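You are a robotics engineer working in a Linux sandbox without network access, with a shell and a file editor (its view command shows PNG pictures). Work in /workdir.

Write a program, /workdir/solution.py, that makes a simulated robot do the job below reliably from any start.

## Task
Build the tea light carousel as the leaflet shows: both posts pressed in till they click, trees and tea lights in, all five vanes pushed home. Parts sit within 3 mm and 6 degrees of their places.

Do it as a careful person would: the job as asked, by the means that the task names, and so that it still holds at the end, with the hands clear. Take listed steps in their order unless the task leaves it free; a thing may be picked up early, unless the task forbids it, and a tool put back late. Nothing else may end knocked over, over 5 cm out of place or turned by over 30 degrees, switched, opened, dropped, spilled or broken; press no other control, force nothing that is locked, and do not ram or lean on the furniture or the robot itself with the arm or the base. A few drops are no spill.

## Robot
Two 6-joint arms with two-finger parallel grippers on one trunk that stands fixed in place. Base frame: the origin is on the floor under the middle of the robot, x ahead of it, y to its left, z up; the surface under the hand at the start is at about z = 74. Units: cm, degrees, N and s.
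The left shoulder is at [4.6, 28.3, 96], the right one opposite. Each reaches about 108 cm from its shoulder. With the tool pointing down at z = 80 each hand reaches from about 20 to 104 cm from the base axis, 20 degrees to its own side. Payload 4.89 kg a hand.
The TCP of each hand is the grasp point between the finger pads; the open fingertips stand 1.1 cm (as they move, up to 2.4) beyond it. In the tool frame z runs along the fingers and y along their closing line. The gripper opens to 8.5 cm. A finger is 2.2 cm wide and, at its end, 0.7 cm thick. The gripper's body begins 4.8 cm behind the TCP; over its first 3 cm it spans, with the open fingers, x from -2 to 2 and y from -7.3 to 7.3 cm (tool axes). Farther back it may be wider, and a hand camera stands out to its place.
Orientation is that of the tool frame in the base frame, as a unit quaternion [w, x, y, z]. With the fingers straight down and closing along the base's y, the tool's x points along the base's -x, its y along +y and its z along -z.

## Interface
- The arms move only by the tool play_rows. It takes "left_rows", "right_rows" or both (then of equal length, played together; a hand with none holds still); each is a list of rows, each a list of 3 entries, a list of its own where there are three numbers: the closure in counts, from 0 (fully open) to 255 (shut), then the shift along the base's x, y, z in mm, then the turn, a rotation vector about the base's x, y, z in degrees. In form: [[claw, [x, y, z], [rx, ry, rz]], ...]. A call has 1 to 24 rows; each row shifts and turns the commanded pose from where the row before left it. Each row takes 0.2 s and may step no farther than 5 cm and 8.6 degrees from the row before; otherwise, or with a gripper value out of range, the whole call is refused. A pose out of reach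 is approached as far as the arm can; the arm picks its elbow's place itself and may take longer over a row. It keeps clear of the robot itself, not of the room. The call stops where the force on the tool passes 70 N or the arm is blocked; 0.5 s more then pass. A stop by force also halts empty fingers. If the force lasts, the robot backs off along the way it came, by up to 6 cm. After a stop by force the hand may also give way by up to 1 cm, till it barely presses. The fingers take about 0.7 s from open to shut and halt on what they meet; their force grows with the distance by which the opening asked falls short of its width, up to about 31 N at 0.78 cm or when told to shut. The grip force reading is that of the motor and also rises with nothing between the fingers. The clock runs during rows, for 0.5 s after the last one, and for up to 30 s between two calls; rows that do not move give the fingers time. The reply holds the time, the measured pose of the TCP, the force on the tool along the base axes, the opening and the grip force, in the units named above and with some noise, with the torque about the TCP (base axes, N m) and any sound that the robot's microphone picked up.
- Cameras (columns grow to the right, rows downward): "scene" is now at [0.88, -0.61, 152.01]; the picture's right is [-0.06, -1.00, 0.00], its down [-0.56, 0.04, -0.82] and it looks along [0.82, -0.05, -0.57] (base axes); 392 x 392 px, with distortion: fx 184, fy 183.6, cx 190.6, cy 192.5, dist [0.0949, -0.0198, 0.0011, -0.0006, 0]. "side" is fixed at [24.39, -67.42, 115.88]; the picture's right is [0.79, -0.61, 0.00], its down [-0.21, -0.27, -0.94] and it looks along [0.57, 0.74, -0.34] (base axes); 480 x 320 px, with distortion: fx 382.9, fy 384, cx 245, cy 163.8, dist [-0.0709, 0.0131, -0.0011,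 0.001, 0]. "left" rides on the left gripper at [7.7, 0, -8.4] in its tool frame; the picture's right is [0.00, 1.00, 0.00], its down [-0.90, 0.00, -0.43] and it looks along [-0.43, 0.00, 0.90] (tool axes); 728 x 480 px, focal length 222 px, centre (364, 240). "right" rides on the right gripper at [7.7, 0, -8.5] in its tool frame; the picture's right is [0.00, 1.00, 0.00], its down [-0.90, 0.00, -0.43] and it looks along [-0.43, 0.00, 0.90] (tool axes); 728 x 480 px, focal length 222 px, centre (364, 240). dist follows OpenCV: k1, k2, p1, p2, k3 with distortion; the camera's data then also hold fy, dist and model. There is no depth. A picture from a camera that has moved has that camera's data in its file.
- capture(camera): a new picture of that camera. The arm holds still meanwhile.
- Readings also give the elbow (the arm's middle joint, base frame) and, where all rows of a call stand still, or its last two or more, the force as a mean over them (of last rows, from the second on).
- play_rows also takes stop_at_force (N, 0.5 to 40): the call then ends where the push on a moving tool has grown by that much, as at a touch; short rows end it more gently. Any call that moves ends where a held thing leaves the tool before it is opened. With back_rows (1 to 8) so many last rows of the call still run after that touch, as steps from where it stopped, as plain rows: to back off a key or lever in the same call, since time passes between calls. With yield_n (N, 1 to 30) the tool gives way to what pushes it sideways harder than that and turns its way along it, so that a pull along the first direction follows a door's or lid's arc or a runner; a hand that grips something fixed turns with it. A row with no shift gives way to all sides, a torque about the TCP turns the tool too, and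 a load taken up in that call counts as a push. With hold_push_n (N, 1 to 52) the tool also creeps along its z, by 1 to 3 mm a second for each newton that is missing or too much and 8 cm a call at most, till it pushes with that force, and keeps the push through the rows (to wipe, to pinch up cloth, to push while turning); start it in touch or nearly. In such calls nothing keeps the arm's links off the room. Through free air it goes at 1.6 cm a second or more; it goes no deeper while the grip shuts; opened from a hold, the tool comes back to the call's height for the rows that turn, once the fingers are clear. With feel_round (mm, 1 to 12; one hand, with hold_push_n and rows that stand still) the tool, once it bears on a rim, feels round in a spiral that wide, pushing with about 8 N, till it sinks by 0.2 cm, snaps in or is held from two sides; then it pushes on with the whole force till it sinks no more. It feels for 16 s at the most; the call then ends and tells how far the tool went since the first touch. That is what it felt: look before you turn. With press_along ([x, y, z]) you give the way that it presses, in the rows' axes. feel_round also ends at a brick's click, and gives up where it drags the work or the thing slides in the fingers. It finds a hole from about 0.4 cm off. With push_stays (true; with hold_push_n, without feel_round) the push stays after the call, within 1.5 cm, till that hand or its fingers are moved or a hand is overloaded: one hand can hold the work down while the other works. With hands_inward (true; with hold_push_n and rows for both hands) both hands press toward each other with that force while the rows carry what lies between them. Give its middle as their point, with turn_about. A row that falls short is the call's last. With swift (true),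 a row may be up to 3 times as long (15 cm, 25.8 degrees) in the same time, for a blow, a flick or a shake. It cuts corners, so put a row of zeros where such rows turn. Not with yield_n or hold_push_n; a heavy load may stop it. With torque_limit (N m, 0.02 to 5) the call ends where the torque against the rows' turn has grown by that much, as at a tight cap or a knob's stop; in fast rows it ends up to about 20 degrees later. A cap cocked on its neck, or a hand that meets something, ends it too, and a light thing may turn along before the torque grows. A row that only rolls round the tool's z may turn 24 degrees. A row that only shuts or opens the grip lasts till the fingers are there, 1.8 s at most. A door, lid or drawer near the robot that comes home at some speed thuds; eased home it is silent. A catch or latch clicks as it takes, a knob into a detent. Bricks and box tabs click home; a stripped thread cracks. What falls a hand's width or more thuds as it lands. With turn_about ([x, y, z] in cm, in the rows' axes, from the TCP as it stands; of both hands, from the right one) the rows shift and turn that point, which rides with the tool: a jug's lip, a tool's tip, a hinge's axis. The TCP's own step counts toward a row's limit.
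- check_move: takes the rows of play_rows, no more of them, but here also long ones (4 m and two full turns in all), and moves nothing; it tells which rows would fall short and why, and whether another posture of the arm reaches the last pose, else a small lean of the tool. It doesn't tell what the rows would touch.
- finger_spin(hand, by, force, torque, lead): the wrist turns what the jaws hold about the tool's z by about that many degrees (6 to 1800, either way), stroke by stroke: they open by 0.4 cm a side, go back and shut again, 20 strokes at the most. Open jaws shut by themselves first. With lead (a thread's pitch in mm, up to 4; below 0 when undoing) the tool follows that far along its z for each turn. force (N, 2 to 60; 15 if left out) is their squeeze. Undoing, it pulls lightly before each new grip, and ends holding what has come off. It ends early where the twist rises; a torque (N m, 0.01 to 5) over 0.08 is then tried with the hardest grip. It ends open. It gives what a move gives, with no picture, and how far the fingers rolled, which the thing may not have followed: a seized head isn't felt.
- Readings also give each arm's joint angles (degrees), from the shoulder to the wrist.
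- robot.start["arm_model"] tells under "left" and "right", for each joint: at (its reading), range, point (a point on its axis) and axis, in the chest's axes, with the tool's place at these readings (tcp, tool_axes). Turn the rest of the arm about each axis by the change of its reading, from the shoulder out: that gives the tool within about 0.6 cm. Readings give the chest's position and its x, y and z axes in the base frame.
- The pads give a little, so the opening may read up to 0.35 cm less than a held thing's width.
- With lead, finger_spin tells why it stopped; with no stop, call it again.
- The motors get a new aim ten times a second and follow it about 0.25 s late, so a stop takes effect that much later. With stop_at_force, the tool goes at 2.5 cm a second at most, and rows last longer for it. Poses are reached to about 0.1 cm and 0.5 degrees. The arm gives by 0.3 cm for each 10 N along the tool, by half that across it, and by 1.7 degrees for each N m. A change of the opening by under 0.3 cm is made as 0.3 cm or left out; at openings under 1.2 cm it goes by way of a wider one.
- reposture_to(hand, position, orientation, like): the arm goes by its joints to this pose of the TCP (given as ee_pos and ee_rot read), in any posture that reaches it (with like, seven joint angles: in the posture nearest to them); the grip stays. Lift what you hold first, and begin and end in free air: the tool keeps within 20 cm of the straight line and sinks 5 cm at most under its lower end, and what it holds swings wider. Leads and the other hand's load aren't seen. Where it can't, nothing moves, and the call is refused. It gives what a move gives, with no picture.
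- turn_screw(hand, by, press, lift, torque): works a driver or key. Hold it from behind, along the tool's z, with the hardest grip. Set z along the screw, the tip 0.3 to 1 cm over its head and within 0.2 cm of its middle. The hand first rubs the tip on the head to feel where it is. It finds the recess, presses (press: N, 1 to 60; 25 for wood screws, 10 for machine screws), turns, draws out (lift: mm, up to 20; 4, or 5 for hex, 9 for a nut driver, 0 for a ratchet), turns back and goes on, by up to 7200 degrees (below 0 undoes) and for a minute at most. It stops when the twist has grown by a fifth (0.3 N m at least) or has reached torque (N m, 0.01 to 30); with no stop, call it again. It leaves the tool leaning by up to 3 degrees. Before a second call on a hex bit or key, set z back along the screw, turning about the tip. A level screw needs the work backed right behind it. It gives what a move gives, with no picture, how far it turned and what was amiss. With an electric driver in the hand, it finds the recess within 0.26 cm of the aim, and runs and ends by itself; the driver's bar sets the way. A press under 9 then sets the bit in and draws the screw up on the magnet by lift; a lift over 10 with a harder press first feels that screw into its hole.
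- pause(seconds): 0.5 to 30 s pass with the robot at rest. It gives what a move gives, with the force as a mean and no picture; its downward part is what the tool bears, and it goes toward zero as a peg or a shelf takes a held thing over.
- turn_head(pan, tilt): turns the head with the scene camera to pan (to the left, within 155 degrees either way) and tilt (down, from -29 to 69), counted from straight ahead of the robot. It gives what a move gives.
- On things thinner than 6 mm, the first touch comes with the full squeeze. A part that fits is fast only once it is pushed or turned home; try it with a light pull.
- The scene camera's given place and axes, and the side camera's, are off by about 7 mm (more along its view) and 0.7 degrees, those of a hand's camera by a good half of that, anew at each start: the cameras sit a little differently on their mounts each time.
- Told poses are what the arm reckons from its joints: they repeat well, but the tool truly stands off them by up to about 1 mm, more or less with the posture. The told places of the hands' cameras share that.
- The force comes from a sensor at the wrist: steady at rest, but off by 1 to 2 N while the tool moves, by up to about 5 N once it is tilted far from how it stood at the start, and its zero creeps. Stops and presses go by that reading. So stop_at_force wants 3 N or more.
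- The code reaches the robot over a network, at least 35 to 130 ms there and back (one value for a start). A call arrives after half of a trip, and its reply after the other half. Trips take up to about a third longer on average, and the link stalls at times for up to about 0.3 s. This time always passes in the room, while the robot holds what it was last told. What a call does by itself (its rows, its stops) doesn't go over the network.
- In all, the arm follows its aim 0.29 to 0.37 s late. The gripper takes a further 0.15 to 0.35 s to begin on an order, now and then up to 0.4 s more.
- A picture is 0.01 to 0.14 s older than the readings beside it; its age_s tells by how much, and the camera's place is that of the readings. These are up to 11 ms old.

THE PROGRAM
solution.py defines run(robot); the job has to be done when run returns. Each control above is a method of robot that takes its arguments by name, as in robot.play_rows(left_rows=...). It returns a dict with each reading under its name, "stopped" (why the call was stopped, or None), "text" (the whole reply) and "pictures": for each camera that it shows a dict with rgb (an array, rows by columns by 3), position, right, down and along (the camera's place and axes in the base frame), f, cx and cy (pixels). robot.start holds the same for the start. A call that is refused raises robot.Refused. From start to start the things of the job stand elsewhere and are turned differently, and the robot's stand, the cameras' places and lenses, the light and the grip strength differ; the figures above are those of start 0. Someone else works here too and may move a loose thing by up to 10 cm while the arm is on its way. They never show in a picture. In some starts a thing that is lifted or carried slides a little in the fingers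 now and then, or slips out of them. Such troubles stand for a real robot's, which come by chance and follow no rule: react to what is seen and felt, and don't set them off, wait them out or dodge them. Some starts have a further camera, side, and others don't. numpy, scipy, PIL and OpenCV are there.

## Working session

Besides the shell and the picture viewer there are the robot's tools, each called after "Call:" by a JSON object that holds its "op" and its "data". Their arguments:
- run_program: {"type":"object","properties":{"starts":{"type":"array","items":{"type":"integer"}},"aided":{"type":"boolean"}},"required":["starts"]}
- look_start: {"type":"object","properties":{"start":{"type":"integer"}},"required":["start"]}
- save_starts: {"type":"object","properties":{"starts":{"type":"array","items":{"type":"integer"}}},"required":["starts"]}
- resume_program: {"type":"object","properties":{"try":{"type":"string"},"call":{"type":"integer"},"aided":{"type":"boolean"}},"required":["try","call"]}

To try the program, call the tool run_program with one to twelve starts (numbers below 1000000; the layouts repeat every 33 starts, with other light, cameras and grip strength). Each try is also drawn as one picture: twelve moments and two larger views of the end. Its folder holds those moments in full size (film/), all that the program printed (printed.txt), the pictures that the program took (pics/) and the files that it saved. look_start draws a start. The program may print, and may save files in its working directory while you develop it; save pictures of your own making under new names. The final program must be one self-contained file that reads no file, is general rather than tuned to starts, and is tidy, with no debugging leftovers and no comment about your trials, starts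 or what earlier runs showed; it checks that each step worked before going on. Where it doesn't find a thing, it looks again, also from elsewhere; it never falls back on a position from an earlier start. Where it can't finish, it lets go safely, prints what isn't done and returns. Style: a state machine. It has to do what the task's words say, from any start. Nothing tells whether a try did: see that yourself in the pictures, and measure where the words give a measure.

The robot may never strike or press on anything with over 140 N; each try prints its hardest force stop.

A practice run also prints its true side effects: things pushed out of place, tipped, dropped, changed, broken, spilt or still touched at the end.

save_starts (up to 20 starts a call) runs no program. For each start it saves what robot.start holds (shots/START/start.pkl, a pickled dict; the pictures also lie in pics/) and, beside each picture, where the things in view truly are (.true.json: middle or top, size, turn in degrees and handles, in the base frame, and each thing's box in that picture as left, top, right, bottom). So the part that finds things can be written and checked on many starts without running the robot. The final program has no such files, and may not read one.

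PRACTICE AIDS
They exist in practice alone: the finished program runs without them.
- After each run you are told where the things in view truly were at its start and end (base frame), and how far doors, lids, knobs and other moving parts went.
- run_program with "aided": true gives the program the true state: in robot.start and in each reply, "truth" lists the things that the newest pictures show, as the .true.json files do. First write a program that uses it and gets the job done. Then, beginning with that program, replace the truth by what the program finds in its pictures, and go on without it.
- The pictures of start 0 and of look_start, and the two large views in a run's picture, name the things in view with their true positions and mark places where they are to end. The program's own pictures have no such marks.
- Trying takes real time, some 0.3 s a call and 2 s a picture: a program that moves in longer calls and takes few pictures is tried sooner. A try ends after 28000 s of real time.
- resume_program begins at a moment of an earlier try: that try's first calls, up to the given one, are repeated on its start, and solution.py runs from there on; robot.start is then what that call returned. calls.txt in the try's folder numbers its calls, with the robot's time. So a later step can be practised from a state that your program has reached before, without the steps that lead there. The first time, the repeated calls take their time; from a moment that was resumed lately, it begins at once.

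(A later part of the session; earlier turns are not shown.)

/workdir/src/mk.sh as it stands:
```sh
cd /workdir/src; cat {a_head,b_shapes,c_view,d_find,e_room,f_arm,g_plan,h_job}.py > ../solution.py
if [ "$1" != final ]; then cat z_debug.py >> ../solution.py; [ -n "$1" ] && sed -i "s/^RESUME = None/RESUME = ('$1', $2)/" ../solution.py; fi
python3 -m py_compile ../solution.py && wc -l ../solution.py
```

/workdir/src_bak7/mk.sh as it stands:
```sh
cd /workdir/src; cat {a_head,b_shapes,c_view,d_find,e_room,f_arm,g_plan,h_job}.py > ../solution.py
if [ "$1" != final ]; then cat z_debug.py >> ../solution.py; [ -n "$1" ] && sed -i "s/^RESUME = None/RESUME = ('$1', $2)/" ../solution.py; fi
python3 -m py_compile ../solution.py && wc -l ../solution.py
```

```bash
cd /workdir; ls; wc -l src/*.py; cat mk.sh; cat src/z_debug.py 2>/dev/null || cat z_debug.py
```

```text
__pycache__
pics
runs
shots
solution.py
src
src_bak7
start0
v
   164 src/a_head.py
   304 src/b_shapes.py
   276 src/c_view.py
   148 src/d_find.py
    77 src/dev.py
    20 src/e1.py
    27 src/e2.py
    16 src/e3.py
    15 src/e4.py
    16 src/e5.py
    26 src/e6.py
     9 src/e7.py
    16 src/e8.py
    25 src/e9.py
   142 src/e_room.py
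   244 src/f_arm.py
   277 src/g_plan.py
    24 src/geo.py
   640 src/h_job.py
    18 src/mont.py
    24 src/rep.py
     6 src/show.py
     2 src/sub.py
    20 src/t1.py
    27 src/t_al.py
    29 src/t_cal.py
    27 src/t_cal2.py
     9 src/t_cal3.py
    42 src/t_col.py
    15 src/t_find.py
    42 src/t_geo.py
    17 src/t_hub2.py
    30 src/t_ik.py
    12 src/t_ik2.py
    18 src/t_lay.py
    18 src/t_out.py
    15 src/t_pf.py
    63 src/t_plan.py
    13 src/t_push.py
    15 src/t_rad.py
     7 src/t_reach.py
    13 src/t_short.py
     8 src/t_sup.py
    21 src/t_survey.py
    15 src/t_tilt.py
     7 src/t_vane.py
    14 src/t_vane2.py
     7 src/t_x.py
    19 src/x2.py
    29 src/x3.py
    27 src/x4.py
    33 src/x5.py
    10 src/x6.py
    15 src/x7.py
    33 src/x8.py
    16 src/x9.py
    42 src/x_lib.py
    50 src/x_lib2.py
   133 src/x_lib3.py
    86 src/z_debug.py
  3513 total


# ---- development wrapper
import pickle, time, os, traceback
np.set_printoptions(suppress=True, linewidth=200, precision=2)
RESUME = None
STOP = 5
LOG = open('log.txt', 'w'); DBG = dict(n=0, truth=[], views=[], fits=[], t0=time.time(), sim=0)
def note(*a): print(*a, file=LOG, flush=True)
class Spy:
    def __init__(s, r): s.r = r; s.Refused = r.Refused; s.start = r.start
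    def play_rows(s, **k):
        o = s.r.play_rows(**k); DBG['n'] += 1; DBG['sim'] = o['time']; h = 'left' if 'left_rows' in k else 'right'
        ex = [l for l in o['text'].split('\n') if not l.startswith(('time', 'left', 'right', 'chest', 'head'))]
        if o['stopped'] or ex or DBG.get('v'): note('    #%d' % DBG['n'], h[0], len(k[h + '_rows']), o[h + '_ee_pos'], o.get(h + '_mean force', o[h + '_force']), 'w', o[h + '_width'], (o['stopped'] or '')[:60], ' | '.join(ex)[:100] if not o['stopped'] else '')
        return o
    def capture(s, **k):
        o = s.r.capture(**k); DBG['n'] += 1; DBG['truth'] = o.get('truth') or []; return o
_pic = Arm.picture
def _picture(s):
    v = _pic(s); v.n = DBG['n']; v.hand = s.hand; cv2.imwrite('v%03d.png' % v.n, v.rgb[:, :, ::-1].astype(np.uint8)); return v
Arm.picture = _picture
_play = Arm.play
def _p(s, poses, still=0, touch=None):
    poses = list(poses); q0 = s.kinematics.solve(s.aim)[0]; r = _play(s, poses, still, touch)
    if poses and r and not touch and DBG['state'] not in ('PRESS',):
        d, a = apart(poses[-1], s.pose)
        if d > 0.3 or a > 1.5:
            q, m = s.kinematics.solve(np.array(poses)); note('    #%d OFF %.2f %.1f' % (DBG['n'], d, a), len(poses), 'from', q0.round(), 'want', poses[-1][:3, 3], q[-1].round(), 'm%.1f' % m.min(), 'got', s.pose[:3, 3], s.kinematics.solve(s.pose)[0].round(), s.reading[s.hand + '_joint angles'], [l for l in s.reading['text'].split('\n') if 'allow' in l or 'short' in l])
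    return r
Arm.play = _p
def true_of(kind, p):
    c = [t for t in DBG['truth'] if kind in t['name'].split()[-1]]
    if not c: return ''
    t = min(c, key=lambda t: np.linalg.norm(p - t['centre'])); return 'true %s t%s y%s' % (np.array(t['centre']), t.get('tilt'), t.get('yaw'))
def plain(sh): return [(m.kind, m.pose.copy()) for m in sh.members] if isinstance(sh, Group) else [(next(k for k in SHAPES if SHAPES[k] is sh), np.eye(4))]
_fit = fit; _settle = settle; _best = best_fit; depth = [0]
def rec(tag, sh, guess, views, others, res, prior=None):
    if depth[0] or not views: return
    m = plain(sh); th = Thing(m[0][0], res[0] @ m[0][1]); g = Thing(m[0][0], guess @ m[0][1])
    DBG['fits'].append(dict(tag=tag, state=DBG['state'], members=m, guess=guess, prior=prior, pose=res[0], support=res[1], others=[(o.kind, o.pose.copy()) for o in others], views=[(v.n, v.hand, v.tool, v.eye.mount.copy(), v.width, v.f, v.centre, v.eye.cast) for v in views], truth=DBG['truth']))
    note('   f%d %s %s%s v%s s%.2f %s t%.1f y%.0f d%s r%.1f' % (len(DBG['fits']) - 1, tag, th.kind, '+%d' % (len(m) - 1) if len(m) > 1 else '', [v.n for v in views], res[1], th.middle, th.tilt, heading(th.pose[:3, 0]), th.middle - g.middle, apart(th.pose, g.pose)[1]), true_of(th.kind, th.middle))
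def nested(f, *a):
    depth[0] += 1
    try: return f(*a)
    finally: depth[0] -= 1
def fit(sh, guess, views, prior, sigmas=FINE, others=()):
    r = nested(_fit, sh, guess, views, prior, sigmas, others); rec('fit', sh, guess, views, others, r, prior); return r
def best_fit(sh, guesses, views, prior, sigmas, others):
    r = nested(_best, sh, guesses, views, prior, sigmas, others); rec('best', sh, min(guesses, key=lambda g: apart(g, r[0])[1]), views, others, r, prior); return r
def settle(kind, rough, views, others):
    r = nested(_settle, kind, rough, views, others)
    if DBG['state'] != 'IDENTIFY' or r[1] > 0.4: rec('settle', SHAPES[kind], rough, views, others, r)
    return r
def snapshot(j):
    P = j.room.parts; r = j.room
    return dict(room=(r.table, r.table_edge, r.board.pose, r.clutter_corner), parts=[(p.kind, p.pose.copy()) for p in P], seats=[(P.index(s.part) if s.part in P else None, s.home) for s in j.seats], arms=[(a.eye.mount, a.eye.cast, a.claw, a.aim) for a in j.arms], arm=j.arms.index(j.arm))
def restore(j, folder, call):
    D = pickle.load(open('/workdir/runs/%s/dbg.pkl' % folder, 'rb')); d = D['snaps'][call]; r = j.room
    r.table, r.table_edge, b, r.clutter_corner = d['room']; r.board = Thing('board', b); r.clutter = D['clutter'].astype(np.float32); r.parts = [Thing(k, frame(Rotation.from_matrix(T[:3, :3]).as_matrix(), T[:3, 3])) for k, T in d['parts']]
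    for s, (i, h) in zip(j.seats, d['seats']): s.part = None if i is None else r.parts[i]; s.home = h
    for a, x in zip(j.arms, d['arms']): a.eye.mount, a.eye.cast, a.claw, a.aim = x
    j.record = len(j.base.load())
    j.arm = j.arms[d['arm']]; j.calibrated = True; DBG['n'] = call
def run(robot):
    spy = Spy(robot); state = State.FIND_BOARD; snaps = {}
    resumed = robot.start.get('time', 9) > 1
    if resumed:
        spy.start = dict(pickle.load(open('/workdir/runs/%s/dbg.pkl' % RESUME[0], 'rb'))['start'], **robot.start); spy.start.update({k: v for k, v in robot.pause(seconds=0.5).items()})
    j = Job(spy)
    if resumed: restore(j, *RESUME); DBG['n'] += 1; state = State.CHOOSE
    try:
        while state is not State.DONE:
            DBG['state'] = state.name; DBG['v'] = state.name in ('INSERT', 'PRESS', 'TURN_HUB', 'PRESS_ON_TOP', 'PUSH_HOME')
            if state is State.CHOOSE: snaps[DBG['n']] = snapshot(j)
            note('#%d %s sim%.0f real%.0f' % (DBG['n'], state.name, DBG['sim'], time.time() - DBG['t0']))
            n = j.setbacks; last = state; state = j.step(state)
            if j.setbacks > n: note('  !!! SETBACK in', last.name, j.setbacks)
            if last is State.CHOOSE and j.plan: note('   plan', j.arm.hand, j.part.kind, j.part.middle, '->', j.seat.goal[:3, 3], 'cost %.1f pitch %.0f' % (j.plan.cost, angle_between(j.plan.grasp[:3, 2], -UP)))
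            if last is State.ALIGN and state is State.INSERT: note('   target', j.tool_at(j.seat.depth)[:3, 3], 'way', j.seat.way_out)
            if last is State.INSERT and state is State.ALIGN: note('  !!! MISS', j.part.kind); print('miss', j.part.kind, end='; ')
            if j.setbacks > STOP or time.time() - DBG['t0'] > 4200: print('too long'); break
    except Exception:
        print(traceback.format_exc()[-700:]); note(traceback.format_exc())
    print('calls %d sim %.0f real %.0f' % (DBG['n'], DBG['sim'], time.time() - DBG['t0']))
    pickle.dump(dict(snaps=snaps, fits=DBG['fits'], clutter=j.room.clutter.astype(np.float16), start={k: v for k, v in spy.start.items() if k != 'pictures'}), open('dbg.pkl', 'wb'))cat: mk.sh: No such file or directory
```

```bash
cd /workdir; cat src/h_job.py
```

```text
# --------------------------------------------------------------------------- the job

MAX_SETBACKS = 10          # in a row, without a further part going home
MAX_PUSHES = 7             # on one vane
OVERVIEWS = ((55, 32, 106), (62, 20, 112), (50, 42, 112))
SURVEY_SPOTS = ((-18, 38), (-2, 33), (-2, 17), (-18, 20), (-18, 3), (-2, 2))
SURVEY_SHIFTS = ((0, 0, 30), (5, 6, 27), (-5, -4, 27))
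SEARCH_ORDER = ("turntable", "bridge", "hub", "vane", "tree", "light", "post", "spindle")
PLAY = {"base": ((0.4, 0.4, 0.1), 0.03, 3.0), "turntable": (0.1, 0.5, 10.0),
        "spindle": (0.02, 0.3, 0.1), "hub": ((0.35, 0.35, 0.1), 3.0, 10.0)}
SLIPS = [frame(turn([0, angle, 0]), (x, 0, z)) for angle in (0, -10, 10) for x in (0, -0.6, 0.6) for z in (0, -0.6, 0.6)]
PEG_NUDGES = 0.13 * np.array(sorted(((i + j / 2, 0.87 * j) for i in range(-4, 5) for j in range(-3, 4)),
                                    key=lambda nudge: np.hypot(nudge[0] / 1.3, nudge[1]))[:23])
TAB_NUDGES = 0.08 * np.array([(lift, 0) for lift in (0, 1, -1, 2, 3, -2, 4)]
                             + [(lift, side) for lift in (0.5, 1.5, -0.5, 2.5, -1.5) for side in (2, -2)])
SHORTFALLS = {"tree": 0.45, "post": 0.45}    # a part that stops farther than this from its seat has missed it; else 0.3
LEAD_IN = 0.25             # the gap from which a part is felt into its seat
SLOT_BEARING = -58.0       # where the next slot is turned to
HANDY_BEARING = -90.0      # the middle of the right arm's range round the hub
LAST_BEARINGS = (-18.0, -90.0, -162.0)    # where the leaflet shows vanes


class State(Enum):
    FIND_BOARD = auto()    # take a first look over the table
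    SURVEY = auto()        # take pictures of the whole board
    IDENTIFY = auto()      # find the base and the loose parts in them
    CALIBRATE = auto()     # find out how the cameras sit on the hands
    CHOOSE = auto()        # settle on the next part, its seat, the arm and the grasp
    AIM = auto()           # measure where the seat is
    FIND = auto()          # measure where the part is
    PICK = auto()          # grip the part and lift it
    TRANSPORT = auto()     # take it to just before its seat
    ALIGN = auto()         # line it up by a picture of both
    INSERT = auto()        # feel it into the seat
    PRESS = auto()         # press a post in till it clicks
    TURN_HUB = auto()      # turn the hub by the held vane, and push that home
    RELEASE = auto()       # let go and draw back
    PRESS_ON_TOP = auto()  # press a post that the grip could not
    CHECK = auto()         # see whether the part sits in its place
    PUSH_HOME = auto()     # push in a vane that the fitting of later ones has jolted
    GAUGE = auto()         # measure how far the vanes stand out of their slots
    INSPECT = auto()       # see whether all parts still do
    AFTER_DROP = auto()    # draw the empty fingers back from a part that has slipped out
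    RECOVER = auto()       # get ready for a fresh look after a setback
    FINISH = auto()        # let go, get the hands out of the way and report
    DONE = auto()


class Job:
    """The state machine; each state is the method of its name, which gives the next state."""

    def __init__(self, robot):
        self.robot, self.room = robot, Room()
        self.arms = [Arm(robot, hand, self.room) for hand in HANDS]
        self.seats = leaflet()
        self.base, self.hub = self.seats[0], self.seats[-1].bearer
        self.part = self.seat = self.plan = self.spin = self.aimed = None
        self.views = []
        self.calibrated = False
        self.setbacks = self.misses = self.record = 0
        self.tab_lift = 0.08    # the hub can give way upward, so a vane is aimed a little high

    def run(self, state=State.FIND_BOARD):
        while state is not State.DONE:
            state = self.step(state)

    def step(self, state):
        try:
            return getattr(self, state.name.lower())()
        except (Setback, self.robot.Refused) as setback:
            print(f"{state.name}: {setback}")
            self.setbacks += 1
            if isinstance(setback, Dropped):
                self.arm.held = None
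            if self.setbacks > MAX_SETBACKS + 2:
                return State.DONE if state is State.FINISH else State.FINISH
            return State.AFTER_DROP if isinstance(setback, Dropped) else State.RECOVER

    # ----------------------------------------------------------------------- helpers

    def use(self, arm):
        """Makes arm the working one, with the other out of its way."""
        if arm is not self.arm:
            self.arm.park()
            self.arm = arm

    def loose(self, kind=None):
        built = self.base.load()
        return [part for part in self.room.parts if part not in built and kind in (None, part.kind)]

    def forget(self, part):
        self.room.parts = self.room.others(part)

    def refit(self, seat, parts, views, prior, spins=(0,), sigmas=WIDE):
        """Fits some parts as one with a seat's part, whose load moves along; gives the share of their edges that are seen."""
        pose = seat.part.pose
        shape = Group([Thing(part.kind, inverse(pose) @ part.pose) for part in parts])
        pose, support = best_fit(shape, [pose @ yawed(angle) for angle in spins], views, prior, sigmas, self.room.others(*parts))
        if support > RECOGNISED:
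            seat.move(pose)
        return support

    def locate(self, seat, views):
        """Measures where a part that bears others is; tells whether it was seen."""
        spins = range(-36, 36, 12) if seat.kind == "hub" else (0,)
        seen = self.refit(seat, seat.body(), views, leeway(*PLAY[seat.kind]), spins) > RECOGNISED
        if seen and seat.kind == "hub" and 1 < len(seat.body()) <= len(seat.borne):
            self.refit(seat, [seat.part], views, leeway(0.15, 1.5, 0.7), sigmas=WIDE[2:])
        return seen

    def locate_bearer(self, seat, views):
        """Measures the base and what bears a seat, unless that is the spindle, hidden under the hub."""
        seen = self.locate(self.base, views)
        if seat.bearer is self.base or (seat.kind == "hub" and seat.part):
            return seen
        return self.locate(seat.bearer, views)

    def look_at(self, part, farther=0.0):
        slant = 55.0 if part.kind in ("post", "spindle", "hub") else 38.0
        return self.arm.look(part.middle[None], 12.5 + 0.9 * np.linalg.norm(part.half) + farther, skip=[part], slant=slant)

    def weigh_up_grip(self, view):
        """Measures how the held part sits between the pads."""
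        arm = self.arm
        shape, others = Group([Thing(self.part.kind, arm.in_hand)]), self.room.others(self.part)
        pose, support = fit(shape, view.tool, [view], leeway((0.08, 0.02, 0.08), (0.3, 1.0), 0.3, view.tool), WIDE[2:], others)
        if support < CERTAIN + 0.05:
            prior = leeway((0.3, 0.02, 0.3), (1.0, 6.0), 1.0, view.tool)
            slipped, backing = best_fit(shape, view.tool @ SLIPS, [view], prior, WIDE[1:], others)
            if backing > max(support + 0.12, RECOGNISED):
                pose, support = slipped, backing
        if support > 0.3:
            arm.in_hand = inverse(view.tool) @ pose @ arm.in_hand
        self.part.pose = view.tool @ arm.in_hand

    def tool_at(self, gap):
        """The tool's pose that puts the held part that far before its seat."""
        return self.seat.drawn(gap) @ self.spin @ inverse(self.arm.in_hand)

    def shortfall(self):
        """How far the held part still is from its seat."""
        arm, seat = self.arm, self.seat
        self.part.pose, goal = arm.pose @ arm.in_hand, seat.goal
        if seat.kind == "tree" and seat.bearer:    # the turntable tips under a tree that has missed its hole
            turntable = seat.bearer.part
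            goal = fit(turntable.shape, turntable.pose, [arm.picture()], leeway(0.05, 4.0), WIDE[1:], self.room.others(turntable))[0] @ seat.place
        return seat.way_out @ (self.part.pose - goal)[:3, 3]

    def let_go(self):
        """Opens the fingers a little and draws them back."""
        arm = self.arm
        arm.held = None
        arm.relax()
        arm.grip(max(arm.width, HOLDS[self.part.kind].width) + SLACK)
        arm.slide(backed(arm.aim, APPROACH))

    def pushes_on(self, seat):
        """Each arm's best push on the outer end of a post or a vane."""
        end = (VANE_LENGTH + 3, 0, 0) if seat.kind == "vane" else (POST_LENGTH + 3) * UP
        return [Push(arm, seat, carry(seat.part.pose, end), -3 * seat.way_out) for arm in self.arms]

    def get_ready(self, pushes):
        """Takes the shut fingers to the start of the easiest of some pushes, and gives that."""
        for push in sorted(pushes, key=lambda push: push.cost + (push.arm is not self.arm)):
            if np.isfinite(push.cost):
                self.use(push.arm)
                self.arm.grip(0)
                if self.arm.travel(push.tool):
                    return push
        raise Setback(f"the {pushes[0].seat.kind} cannot be reached for a push")

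    def sits_home(self, seat, views):
        """Looks for a seat's part near its place. Gives whether it is there, and its pose unless it was not seen."""
        part, others = seat.part, self.room.others(seat.part)
        play = leeway((0.1, 0.1, 0.005), 0.05) if seat.kind == "light" else leeway(0.06, 1.5)
        pose, support = fit(part.shape, seat.rest, views, play, WIDE[2:], others)
        if not seat.home or support < 0.5:
            elsewhere, backing = settle(part.kind, part.pose, views, others)
            if backing > support + 0.07:
                pose, support = elsewhere, backing
        return support > RECOGNISED and seat.holds(pose), pose if support > RECOGNISED else None

    def verify(self, seat):
        """Takes a close look at a seat's part, and tells whether it is home. If not, it is noted as loose or lost."""
        part = seat.part
        for farther in (0.0, 5.0):
            views = self.look_at(part, farther)
            self.locate_bearer(seat, views)
            home, pose = self.sits_home(seat, views)
            if home:
                seat.home, part.pose = True, seat.rest if seat.tight else pose
                return True
        seat.home = False
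        if pose is None:
            self.forget(part)
        else:
            part.pose = pose
        if pose is None or seat.kind != "vane" or seat.misfit(pose)[0] > SLOT_DEPTH:
            seat.vacate()
        return False

    def gauge_vanes(self):
        """Looks at the hub from above, and notes which of the fitted vanes stand out of their slots."""
        hub, others = self.hub.part, self.room.others
        views = self.arm.look(hub.middle[None], 21.0, skip=self.hub.load(), slant=30.0)
        supports = {seat: 0.0 for seat in self.hub.borne if seat.part}
        for seat in supports:
            seat.part.pose = seat.rest
        self.locate(self.base, views)
        if not self.locate(self.hub, views) and not self.verify(self.hub):
            return
        for _ in range(2):
            for seat in supports:
                guesses = [shifted(seat.rest, out * seat.way_out) for out in (0.0, 0.5, 1.0)]
                prior = leeway((0.3, 0.1, 0.1), (2.0, 1.5), 1.0, seat.rest)
                seat.part.pose, supports[seat] = best_fit(seat.part.shape, guesses, views, prior, WIDE[2:], others(seat.part))
            hub.pose = fit(hub.shape, hub.pose, views, leeway(0.15, 0.05), WIDE[2:], others(hub))[0]
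        for seat, support in supports.items():
            seat.home = support > 0.55 and seat.standout < min(0.13 + 0.03 * seat.pushes, 0.22)
        for seat, support in supports.items():
            if support <= 0.55:
                self.verify(seat)

    # ----------------------------------------------------------------------- finding things

    def find_board(self):
        self.views = []
        for arm in self.arms:
            arm.park()
        for arm in self.arms:
            self.use(arm)
            place = np.array(OVERVIEWS[self.setbacks % len(OVERVIEWS)]) * [1, arm.side, 1]
            self.views += arm.picture_from([frame(tool_turn(0, 10), place)])
            arm.eye.balance([view for view in self.views if view.eye is arm.eye])
        if not self.room.find_board(self.views):
            raise Setback("the board was not found")
        return State.SURVEY

    def survey(self):
        self.views = []
        dx, dy, height = SURVEY_SHIFTS[self.setbacks % len(SURVEY_SHIFTS)]
        for arm in sorted(self.arms, key=lambda arm: arm is not self.arm):
            self.use(arm)
            arm.set_fingers(FULL_WIDTH)
            R, views = tool_turn(-10 * arm.side, 15), []
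            for x, y in SURVEY_SPOTS:
                pose = frame(R, carry(self.room.board.pose, (x + dx, (y + dy) * arm.side, height)) - R @ MOUNT[:3, 3])
                views += arm.picture_from([shifted(pose, (-back, 0, up)) for back in (0, 4, 9, 15) for up in (0, 4, 8)])
            arm.eye.balance(views)
            self.views += views
        return State.IDENTIFY

    def identify(self):
        room, views = self.room, self.views
        votes = room.votes_round_board(views, 19.0, 46.0)
        if not self.calibrated:
            room.parts, self.base.part = [], None
            room.map_clutter(views)
            self.base.part = next(iter(room.identify("base", 1, votes, views)), None)
            if not self.base.part:
                raise Setback("the base was not found")
            for kind in ("tree", "post"):
                room.identify(kind, 2, votes, views)
            return State.CALIBRATE
        self.follow_base(votes)
        for part in self.loose():
            self.forget(part)
            if room.settle(part, nearest(views, part.middle)) > CERTAIN and room.could_hold(part):
                room.parts.append(part)
        missing = []
        for kind in SEARCH_ORDER:
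            count = sum(seat.kind == kind and not seat.part for seat in self.seats) - len(self.loose(kind))
            if count and len(room.identify(kind, count, votes, views)) < count:
                missing.append(kind)
        for seat in self.seats:
            if not seat.part and seat.bearer.part and seat.kind != "post":
                seat.part = next((part for part in self.loose(seat.kind) if seat.holds(part.pose)), None)
                seat.home = bool(seat.part)
        if missing and self.setbacks < 2:
            raise Setback("not found: " + ", ".join(missing))
        return State.CHOOSE

    def follow_base(self, votes):
        """Makes sure where the base is, also if it has been moved."""
        before = self.base.part.pose
        if self.locate(self.base, nearest(self.views, before[:3, 3])):
            return
        for _, pose in zip(range(5), votes.search("base")):
            turned = wrap(heading(pose[:3, 0]) - heading(before[:3, 0]), 180)
            self.base.move(frame(turn([0, 0, turned]) @ before[:3, :3], (*pose[:2, 3], before[2, 3])))
< truncated lines 295-333 >
....arms)
        else:
            self.plan = self.plan_for([seat] if seat.kind == "vane" else [other for other in seats if other.kind == seat.kind])
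        if not self.plan and seat.kind == "vane" and abs(wrap(SLOT_BEARING - seat.bearing)) > 20:
            self.plan = self.plan_to_turn(seat)
        if not self.plan:
            raise Setback(f"there is no way to fit a {seat.kind}")
        self.use(self.plan.arm)
        self.part, self.seat, self.misses = self.plan.part, self.plan.seat, 0
        return State.AIM if self.seat.bearer else State.FIND

    def plan_for(self, seats):
        """Pairs the loose parts with some like seats and gives a plan for the hardest pair that has one."""
        parts = self.loose(seats[0].kind)
        if not parts:
            raise Setback(f"no {seats[0].kind} was found")
        plans = [[cheapest(Plan(arm, part, seat) for arm in self.arms) for seat in seats] for part in parts]
        costs = np.array([[plan.cost if plan else 1e3 for plan in row] for row in plans])
        for i, j in sorted(zip(*linear_sum_assignment(costs)), key=lambda pair: -costs[pair]):
            plan = plans[i][j] or self.plan_a_detour(parts[i], seats)
            if plan:
                return plan
        return None

    def plan_a_detour(self, part, seats):
        """A plan that puts a part down where it can be gripped in a way that suits one of the seats."""
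        if all(np.isinf(delivery_strain(arm, part, HOLDS[part.kind].poses, seat)).all() for arm in self.arms for seat in seats):
            return None
        pose = part.pose
        for place in resting_places(self.room, part):
            first = cheapest(Plan(arm, part, place) for arm in self.arms)
            if first:
                part.pose = place.goal
                second = cheapest(Plan(arm, part, seat) for arm in self.arms for seat in seats)
                part.pose = pose
                if second:
                    return first
        return None

    def plan_to_turn(self, wanted):
        """A plan to grip the fitted vane that can bring the wanted slot farthest toward the arm."""
        sense = np.sign(wrap(SLOT_BEARING - wanted.bearing))
        fitted = sorted((seat for seat in wanted.bearer.borne if seat.part), key=lambda seat: sense * wrap(seat.bearing - HANDY_BEARING))
        return next(filter(None, (cheapest([Plan(self.arms[1], seat.part, seat)]) for seat in fitted)), None)

    # ----------------------------------------------------------------------- fitting one part

    def aim(self):
        seat = self.seat
        spots = [seat.drawn(seat.depth)[:3, 3]]
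        if seat.kind == "bridge":
            spots = carry(seat.drawn(seat.depth), [(-POST_SPAN, 0, 0), (POST_SPAN, 0, 0)])
        views = self.arm.look(np.array(spots), 17.0, skip=seat.bearer.body(), slant=55.0 if seat.kind in ("hub", "vane") else 38.0)
        if not self.locate_bearer(seat, views):
            raise Setback(f"the {seat.bearer.kind} is not where it was")
        self.views, self.aimed = [], seat.bearer.part.pose
        return State.PICK if seat.part else State.FIND

    def find(self):
        part = self.part
        expected = Thing(part.kind, part.pose)
        for farther in (0.0, 4.0):
            self.views = self.look_at(part, farther)
            support = self.room.settle(part, self.views)
            if support > 0.58:
                return State.PICK
            if support < 0.35:
                break
        self.forget(part)
        self.room.phantoms.append(expected)
        raise Setback(f"the {part.kind} is not where it was")

    def pick(self):
        arm, part, seat, hold = self.arm, self.part, self.seat, HOLDS[self.part.kind]
        plan = cheapest([Plan(arm, part, seat)])
        if not plan:
            self.setbacks += 1
            return State.CHOOSE
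        part.pose = plan.pose
        arm.set_fingers(hold.width + SLACK)
        if not arm.travel(backed(part.pose @ plan.grasp, APPROACH)):
            raise Setback(f"there is no clear way to the {part.kind}")
        view, others = arm.picture(), self.room.others(part)
        pose, support = fit(part.shape, part.pose, [view], leeway(0.1, 1.0), FINE, others)
        if support < 0.35:
            if not seat.part:
                self.forget(part)
            raise Setback(f"the {part.kind} is no longer there")
        part.pose = fit(part.shape, part.pose, self.views + [view], leeway(0.1, 1.0), FINE, others)[0]
        grasp = part.pose @ plan.grasp
        if not arm.feel(grasp, 0.4, 6.0) and apart(arm.pose, grasp)[0] > 0.3:
            arm.slide(backed(grasp, APPROACH))
            raise Setback(f"the fingers met something on their way to the {part.kind}")
        arm.grip(hold.closed)
        if not hold.least < arm.width < hold.width + 0.35:
            self.let_go()
            raise Setback(f"the fingers did not close on the {part.kind} as they should")
        arm.held = part
        arm.in_hand = shifted(inverse(plan.grasp), carry(inverse(arm.pose), grasp[:3, 3]) * [1, 0, 1])
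        if seat.part:
            self.spin = np.eye(4)
            return State.TURN_HUB
        near_seat = seat.bearer and np.linalg.norm(part.middle - carry(seat.goal, part.centre)) < 2.5
        way = (seat.depth + HOVER) * seat.way_out if near_seat else 2.5 * UP
        arm.slide(shifted(arm.aim, way), 0.5)
        self.weigh_up_grip(arm.picture())
        return State.TRANSPORT

    def transport(self):
        arm, seat = self.arm, self.seat
        spins = HOLDS[seat.kind].spins
        spins = spins[::len(spins) // seat.symmetry]
        grasps = spins @ inverse(arm.in_hand)
        rolls = arm.kinematics.solve(seat.goal @ grasps)[0][:, 5] - arm.kinematics.solve(arm.aim)[0][5]
        costs = delivery_strain(arm, self.part, grasps, seat, give=0.25) + np.abs(rolls) / 200
        for index in np.argsort(costs)[:min(4, np.isfinite(costs).sum())]:
            self.spin = spins[index]
            if arm.travel(self.tool_at(seat.depth + HOVER + 1.5)):
                return State.ALIGN
        raise Setback(f"there is no clear way for the {seat.kind}")

    def align(self):
        arm, seat = self.arm, self.seat
        arm.slide(self.tool_at(seat.depth + HOVER), 0.5)
        view = arm.picture()
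        self.weigh_up_grip(view)
        if seat.bearer and seat.kind != "hub":
            shift = 0.1 if self.misses else 0.03
            seat.bearer.move(self.aimed)
            parts = [seat.bearer.part] if seat.kind == "vane" else seat.bearer.body()
            if self.refit(seat.bearer, parts, [view], leeway((shift, shift, 0.008), 0.15, 0.5), sigmas=WIDE[2:]) < 0.3:
                raise Setback(f"the {seat.bearer.kind} is not where it was")
        return State.INSERT

    def insert(self):
        arm, seat = self.arm, self.seat
        if seat.kind == "vane":
            nudges = (TAB_NUDGES + (self.tab_lift, 0)) @ seat.goal[:3, [2, 1]].T
        else:
            closing = self.tool_at(0)[:3, 1]
            nudges = PEG_NUDGES @ [np.cross(closing, seat.way_out), closing]
        hover, lead_in, beyond = (shifted(self.tool_at(gap), nudges[self.misses]) for gap in (seat.depth + HOVER, seat.depth + LEAD_IN, -1.2))
        arm.clicked = False
        if arm.arrive(line(arm.aim, hover, 0.5) + line(hover, lead_in, 0.4), touch=4.0):
            if seat.kind == "vane":
                arm.probe(beyond, 0.15, arm.force)
            else:
                arm.feel(beyond, 0.15, 4.0)
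        short, allowed = self.shortfall(), SHORTFALLS.get(seat.kind, 0.3)
        if allowed < short < seat.depth - 0.25 and seat.kind not in ("tree", "vane"):
            arm.feel(beyond, 0.15, 9.0)
            short = self.shortfall()
        if not seat.bearer:
            return State.RELEASE
        if short < allowed:
            if seat.kind == "vane":
                self.tab_lift += TAB_NUDGES[self.misses, 0] / 2
            return {"post": State.PRESS, "vane": State.TURN_HUB}.get(seat.kind, State.RELEASE)
        if short > seat.depth + 0.2:    # the part stands farther out of the fingers than it seemed to
            arm.in_hand = inverse(arm.pose) @ shifted(self.part.pose, (seat.depth - short) * seat.way_out)
        arm.slide(shifted(arm.aim, (max(seat.depth - short, 0) + HOVER) * seat.way_out), 0.4)
        self.misses += 1
        if self.misses == len(nudges):
            raise Setback(f"the {seat.kind} does not go in")
        return State.ALIGN

    def press(self):
        arm = self.arm
        for pose in line(arm.aim, shifted(arm.aim, -1.8 * self.seat.way_out), 0.2):
            if not arm.clicked:
                arm.play([pose], still=2)
        return State.RELEASE

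    def turn_hub(self):
        arm, seat, hub = self.arm, self.seat, self.seat.bearer
        seat.part, seat.home, self.part.pose = self.part, True, seat.goal
        centre = (self.base.part.pose @ hub.bearer.place @ hub.place)[:3, 3]
        hub.move(yawed(heading(hub.part.pose[:3, 0]), centre))
        turns = np.arange(-99, 100, 3)
        hubs = np.array([hub.part.pose @ yawed(angle) for angle in turns])
        tools = hubs @ seat.place @ inverse(arm.in_hand)
        steps = np.array([backed(tools, by) for by in (0, APPROACH)])
        blocked = turns[np.isinf(strain(arm, steps, HOLDS["vane"].width + SLACK, hub.load())) & (turns != 0)]
        limits = blocked[blocked < 0].max(initial=-102) + 3, blocked[blocked > 0].min(initial=102) - 3
        wishes = [wrap(SLOT_BEARING - slot.bearing) for slot in hub.borne if not slot.home]
        wishes = wishes or [wrap(bearing - seat.bearing) for bearing in LAST_BEARINGS]
        angle = np.clip(min(wishes, key=lambda wish: abs(wish - np.clip(wish, *limits))), *limits)
        poses = line(arm.aim, self.tool_at(0), 0.2, 1.5)
        for pose in line(hub.part.pose, hub.part.pose @ yawed(angle), 1.0, 3.0):
            hub.move(pose)
            poses.append(self.tool_at(0))
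        arm.play(poses, still=2)
        arm.probe(self.tool_at(-0.9), 0.12, arm.force)
        arm.play(line(arm.aim, shifted(arm.pose, 0.33 * seat.way_out), 0.1))
        return State.RELEASE

    def release(self):
        self.let_go()
        if not self.seat.bearer:
            self.setbacks += 1
            return State.CHOOSE
        return State.CHECK

    def check(self):
        seat = self.seat
        seat.part, self.part.pose = self.part, seat.rest
        seat.home = seat.kind == "post" and self.arm.clicked
        if not seat.home and not self.verify(seat):
            raise Setback(f"the {seat.kind} is not in its place")
        if seat.kind == "post" and not self.arm.clicked and not seat.pushes:
            return State.PRESS_ON_TOP
        fitted = len(self.base.load())
        self.setbacks = 0 if fitted > self.record else self.setbacks + 1
        self.record = max(self.record, fitted)
        return State.CHOOSE

    def press_on_top(self):
        start, arm = self.get_ready(self.pushes_on(self.seat)).tool, self.arm
        arm.clicked = False
        for force in (20.0, 30.0, 40.0):
            if not arm.clicked:
                arm.feel(shifted(start, -6.0 * UP), 0.25, force)
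        arm.slide(start)
        if not arm.clicked:
            print("the post took a full push without a click")
        self.seat.pushes += 1
        return State.CHECK

    def push_home(self):
        seat, balls = self.seat, gripper_balls(0)
        start = self.get_ready(self.pushes_on(seat)).tool
        arm, goal = self.arm, shifted(start, -4.6 * seat.way_out)
        poses = line(arm.aim, goal, 0.1)
        gaps = np.array([seat.part.clearance(carry(pose, balls[:, :3]), balls[:, 3]).min() for pose in poses])
        arm.slide(poses[np.argmax(gaps < 0.4)], 0.4)
        rest = arm.force
        arm.probe(goal, 0.08, rest)
        rise = seat.goal[:3, :3] @ (0, 0.6, 0.4)    # a sagging vane jams in its slot till its tip is raised
        arm.play(line(arm.aim, shifted(arm.aim, rise + 0.04 * seat.way_out), 0.12), still=2)
        arm.probe(shifted(goal, rise), 0.08, rest)
        arm.play(line(arm.aim, shifted(arm.aim, 0.7 * seat.way_out), 0.08))
        arm.arrive(line(arm.aim, start, 0.5) + line(start, shifted(start, APPROACH * UP), 1.0))
        return State.GAUGE

    def gauge(self):
        self.gauge_vanes()
        return State.FINISH if all(seat.home for seat in self.seats) else State.CHOOSE

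    # ----------------------------------------------------------------------- the end, and setbacks

    def inspect(self):
        views = self.arm.look(carry(self.base.part.pose, circle(4.0, 2.5, 4)), 24.0, skip=[self.base.part], slant=55.0)
        if not self.locate(self.base, views):
            return State.SURVEY
        for seat in self.seats:
            if seat.part and seat.kind == "turntable":
                self.locate(seat, views)
            elif seat.part and seat.kind in ("tree", "light") and not self.sits_home(seat, views)[0]:
                self.verify(seat)
        if self.hub.part:
            self.gauge_vanes()
        if not all(seat.part for seat in self.seats):
            return State.SURVEY
        return State.FINISH if all(seat.home for seat in self.seats) else State.CHOOSE

    def recover(self):
        arm = self.arm
        if not self.calibrated:
            return State.FIND_BOARD if self.setbacks < MAX_SETBACKS else State.FINISH
        if arm.held and self.seat.part is arm.held:
            return State.RELEASE
        if arm.held:
            grasps = HOLDS[self.part.kind].spins @ inverse(arm.in_hand)
            places = [place for place in resting_places(self.room, self.part) if np.isfinite(delivery_strain(arm, self.part, grasps, place)).any()]
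            if not places:
                return State.FINISH
            self.seat, self.misses = places[(self.setbacks - 1) % len(places)], 0
            return State.TRANSPORT
        if self.setbacks >= MAX_SETBACKS:
            return State.FINISH
        return State.INSPECT if self.seats[2].part and self.setbacks == 1 else State.SURVEY

    def after_drop(self):
        part, seat = self.part, self.seat
        part.pose = self.arm.pose @ self.arm.in_hand
        self.let_go()
        if seat.bearer and seat.misfit(part.pose)[0] < seat.depth + HOVER + 0.5:
            return State.CHECK
        self.forget(part)
        return State.RECOVER

    def finish(self):
        undone = [seat.kind for seat in self.seats[1:] if not seat.home]
        print("not fitted: " + ", ".join(undone) if undone else "the carousel is built")
        arm = self.arm
        if arm.held:
            middle = carry(arm.aim @ arm.in_hand, arm.held.centre)
            for spot in roomy_spots(self.room, arm.held):
                if arm.travel(shifted(arm.aim, spot + 12 * UP - middle)):
                    break
            arm.feel(shifted(arm.aim, -25 * UP), 0.3, 4.0)
            self.let_go()
        arm.park()
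        return State.DONE


def run(robot):
    Job(robot).run()
```

```bash
cd /workdir/src; cat mk.sh; cat lg.sh; sed -n 283,338p h_job.py; bash mk.sh; wc -l ../solution.py; ls ../runs | tail -5
```

```text
cd /workdir/src; cat {a_head,b_shapes,c_view,d_find,e_room,f_arm,g_plan,h_job}.py > ../solution.py
if [ "$1" != final ]; then cat z_debug.py >> ../solution.py; [ -n "$1" ] && sed -i "s/^RESUME = None/RESUME = ('$1', $2)/" ../solution.py; fi
python3 -m py_compile ../solution.py && wc -l ../solution.py
# lg.sh RUN START FROM TO [pattern to drop]
awk -v a=$3 -v b=$4 '/^#/{n=substr($1,2)+0} n>=a&&n<=b' /workdir/runs/$(printf %03d $1)_start$2/log.txt | grep -v -E "${5:-^$}" | sed -e 's/ true / T/' -e 's/  */ /g' -e 's/\[ /[/g' -e 's/ sim[0-9]* real[0-9]*//' -e 's/stopped in row \([0-9]*\).*/STOP\1/' | awk '/^#/{printf "%s ", $0; next}{print}' | cut -c1-${6:-170}
        if missing and self.setbacks < 2:
            raise Setback("not found: " + ", ".join(missing))
        return State.CHOOSE

    def follow_base(self, votes):
        """Makes sure where the base is, also if it has been moved."""
        before = self.base.part.pose
        if self.locate(self.base, nearest(self.views, before[:3, 3])):
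            return
        for _, pose in zip(range(5), votes.search("base")):
            turned = wrap(heading(pose[:3, 0]) - heading(before[:3, 0]), 180)
            self.base.move(frame(turn([0, 0, turned]) @ before[:3, :3], (*pose[:2, 3], before[2, 3])))
            if self.locate(self.base, nearest(self.views, pose[:3, 3])):
                return
        self.base.move(before)
        raise Setback("the base was not found")

    def calibrate(self):
        base, heights = self.base.part, []
        for arm in sorted(self.arms, key=lambda arm: arm is not self.arm):
            self.use(arm)
            views = arm.look(carry(base.pose, [UP / 2]), 18.0, count=5, skip=[base], slant=30.0, rolling=True)
            arm.eye.mount = MOUNT.copy()
            if len(views) < 4 or fit_mount(arm.eye, [base], views) < RECOGNISED:
                arm.eye.mount = MOUNT.copy()
                raise Setback("the base did not show as it should")
            heights.append(base.pose[2, 3])
        self.room.table = np.mean(heights) - BASE_RISE - MAT_RISE
        self.room.find_board(self.views)
        self.room.map_clutter(self.views)
        self.room.parts = [base]
        self.calibrated = self.base.home = True
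        return State.IDENTIFY

    # ----------------------------------------------------------------------- planning

    def choose(self):
        seats = [seat for seat in self.seats if not seat.home]
        if not seats:
            return State.INSPECT
        seat, proud = seats[0], [seat for seat in seats if seat.part]
        if seat.kind == "vane":
            seat = max(proud, key=lambda seat: seat.standout) if proud else min(seats, key=lambda seat: abs(wrap(seat.bearing - HANDY_BEARING)))
        if self.setbacks >= MAX_SETBACKS or seat.pushes >= MAX_PUSHES:
            return State.FINISH
        if seat.part:
            self.seat = seat
            seat.pushes += 1
            if seat.pushes % 4 and cheapest(self.pushes_on(seat)):
                return State.PUSH_HOME
            self.plan = cheapest(Plan(arm, seat.part, seat) for arm in self.arms)
        else:
            self.plan = self.plan_for([seat] if seat.kind == "vane" else [other for other in seats if other.kind == seat.kind])
        if not self.plan and seat.kind == "vane" and abs(wrap(SLOT_BEARING - seat.bearing)) > 20:
            self.plan = self.plan_to_turn(seat)
        if not self.plan:
2281 ../solution.py
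2281 ../solution.py
039_start99
040_start99
041_start99
042_start99
043_start99
```

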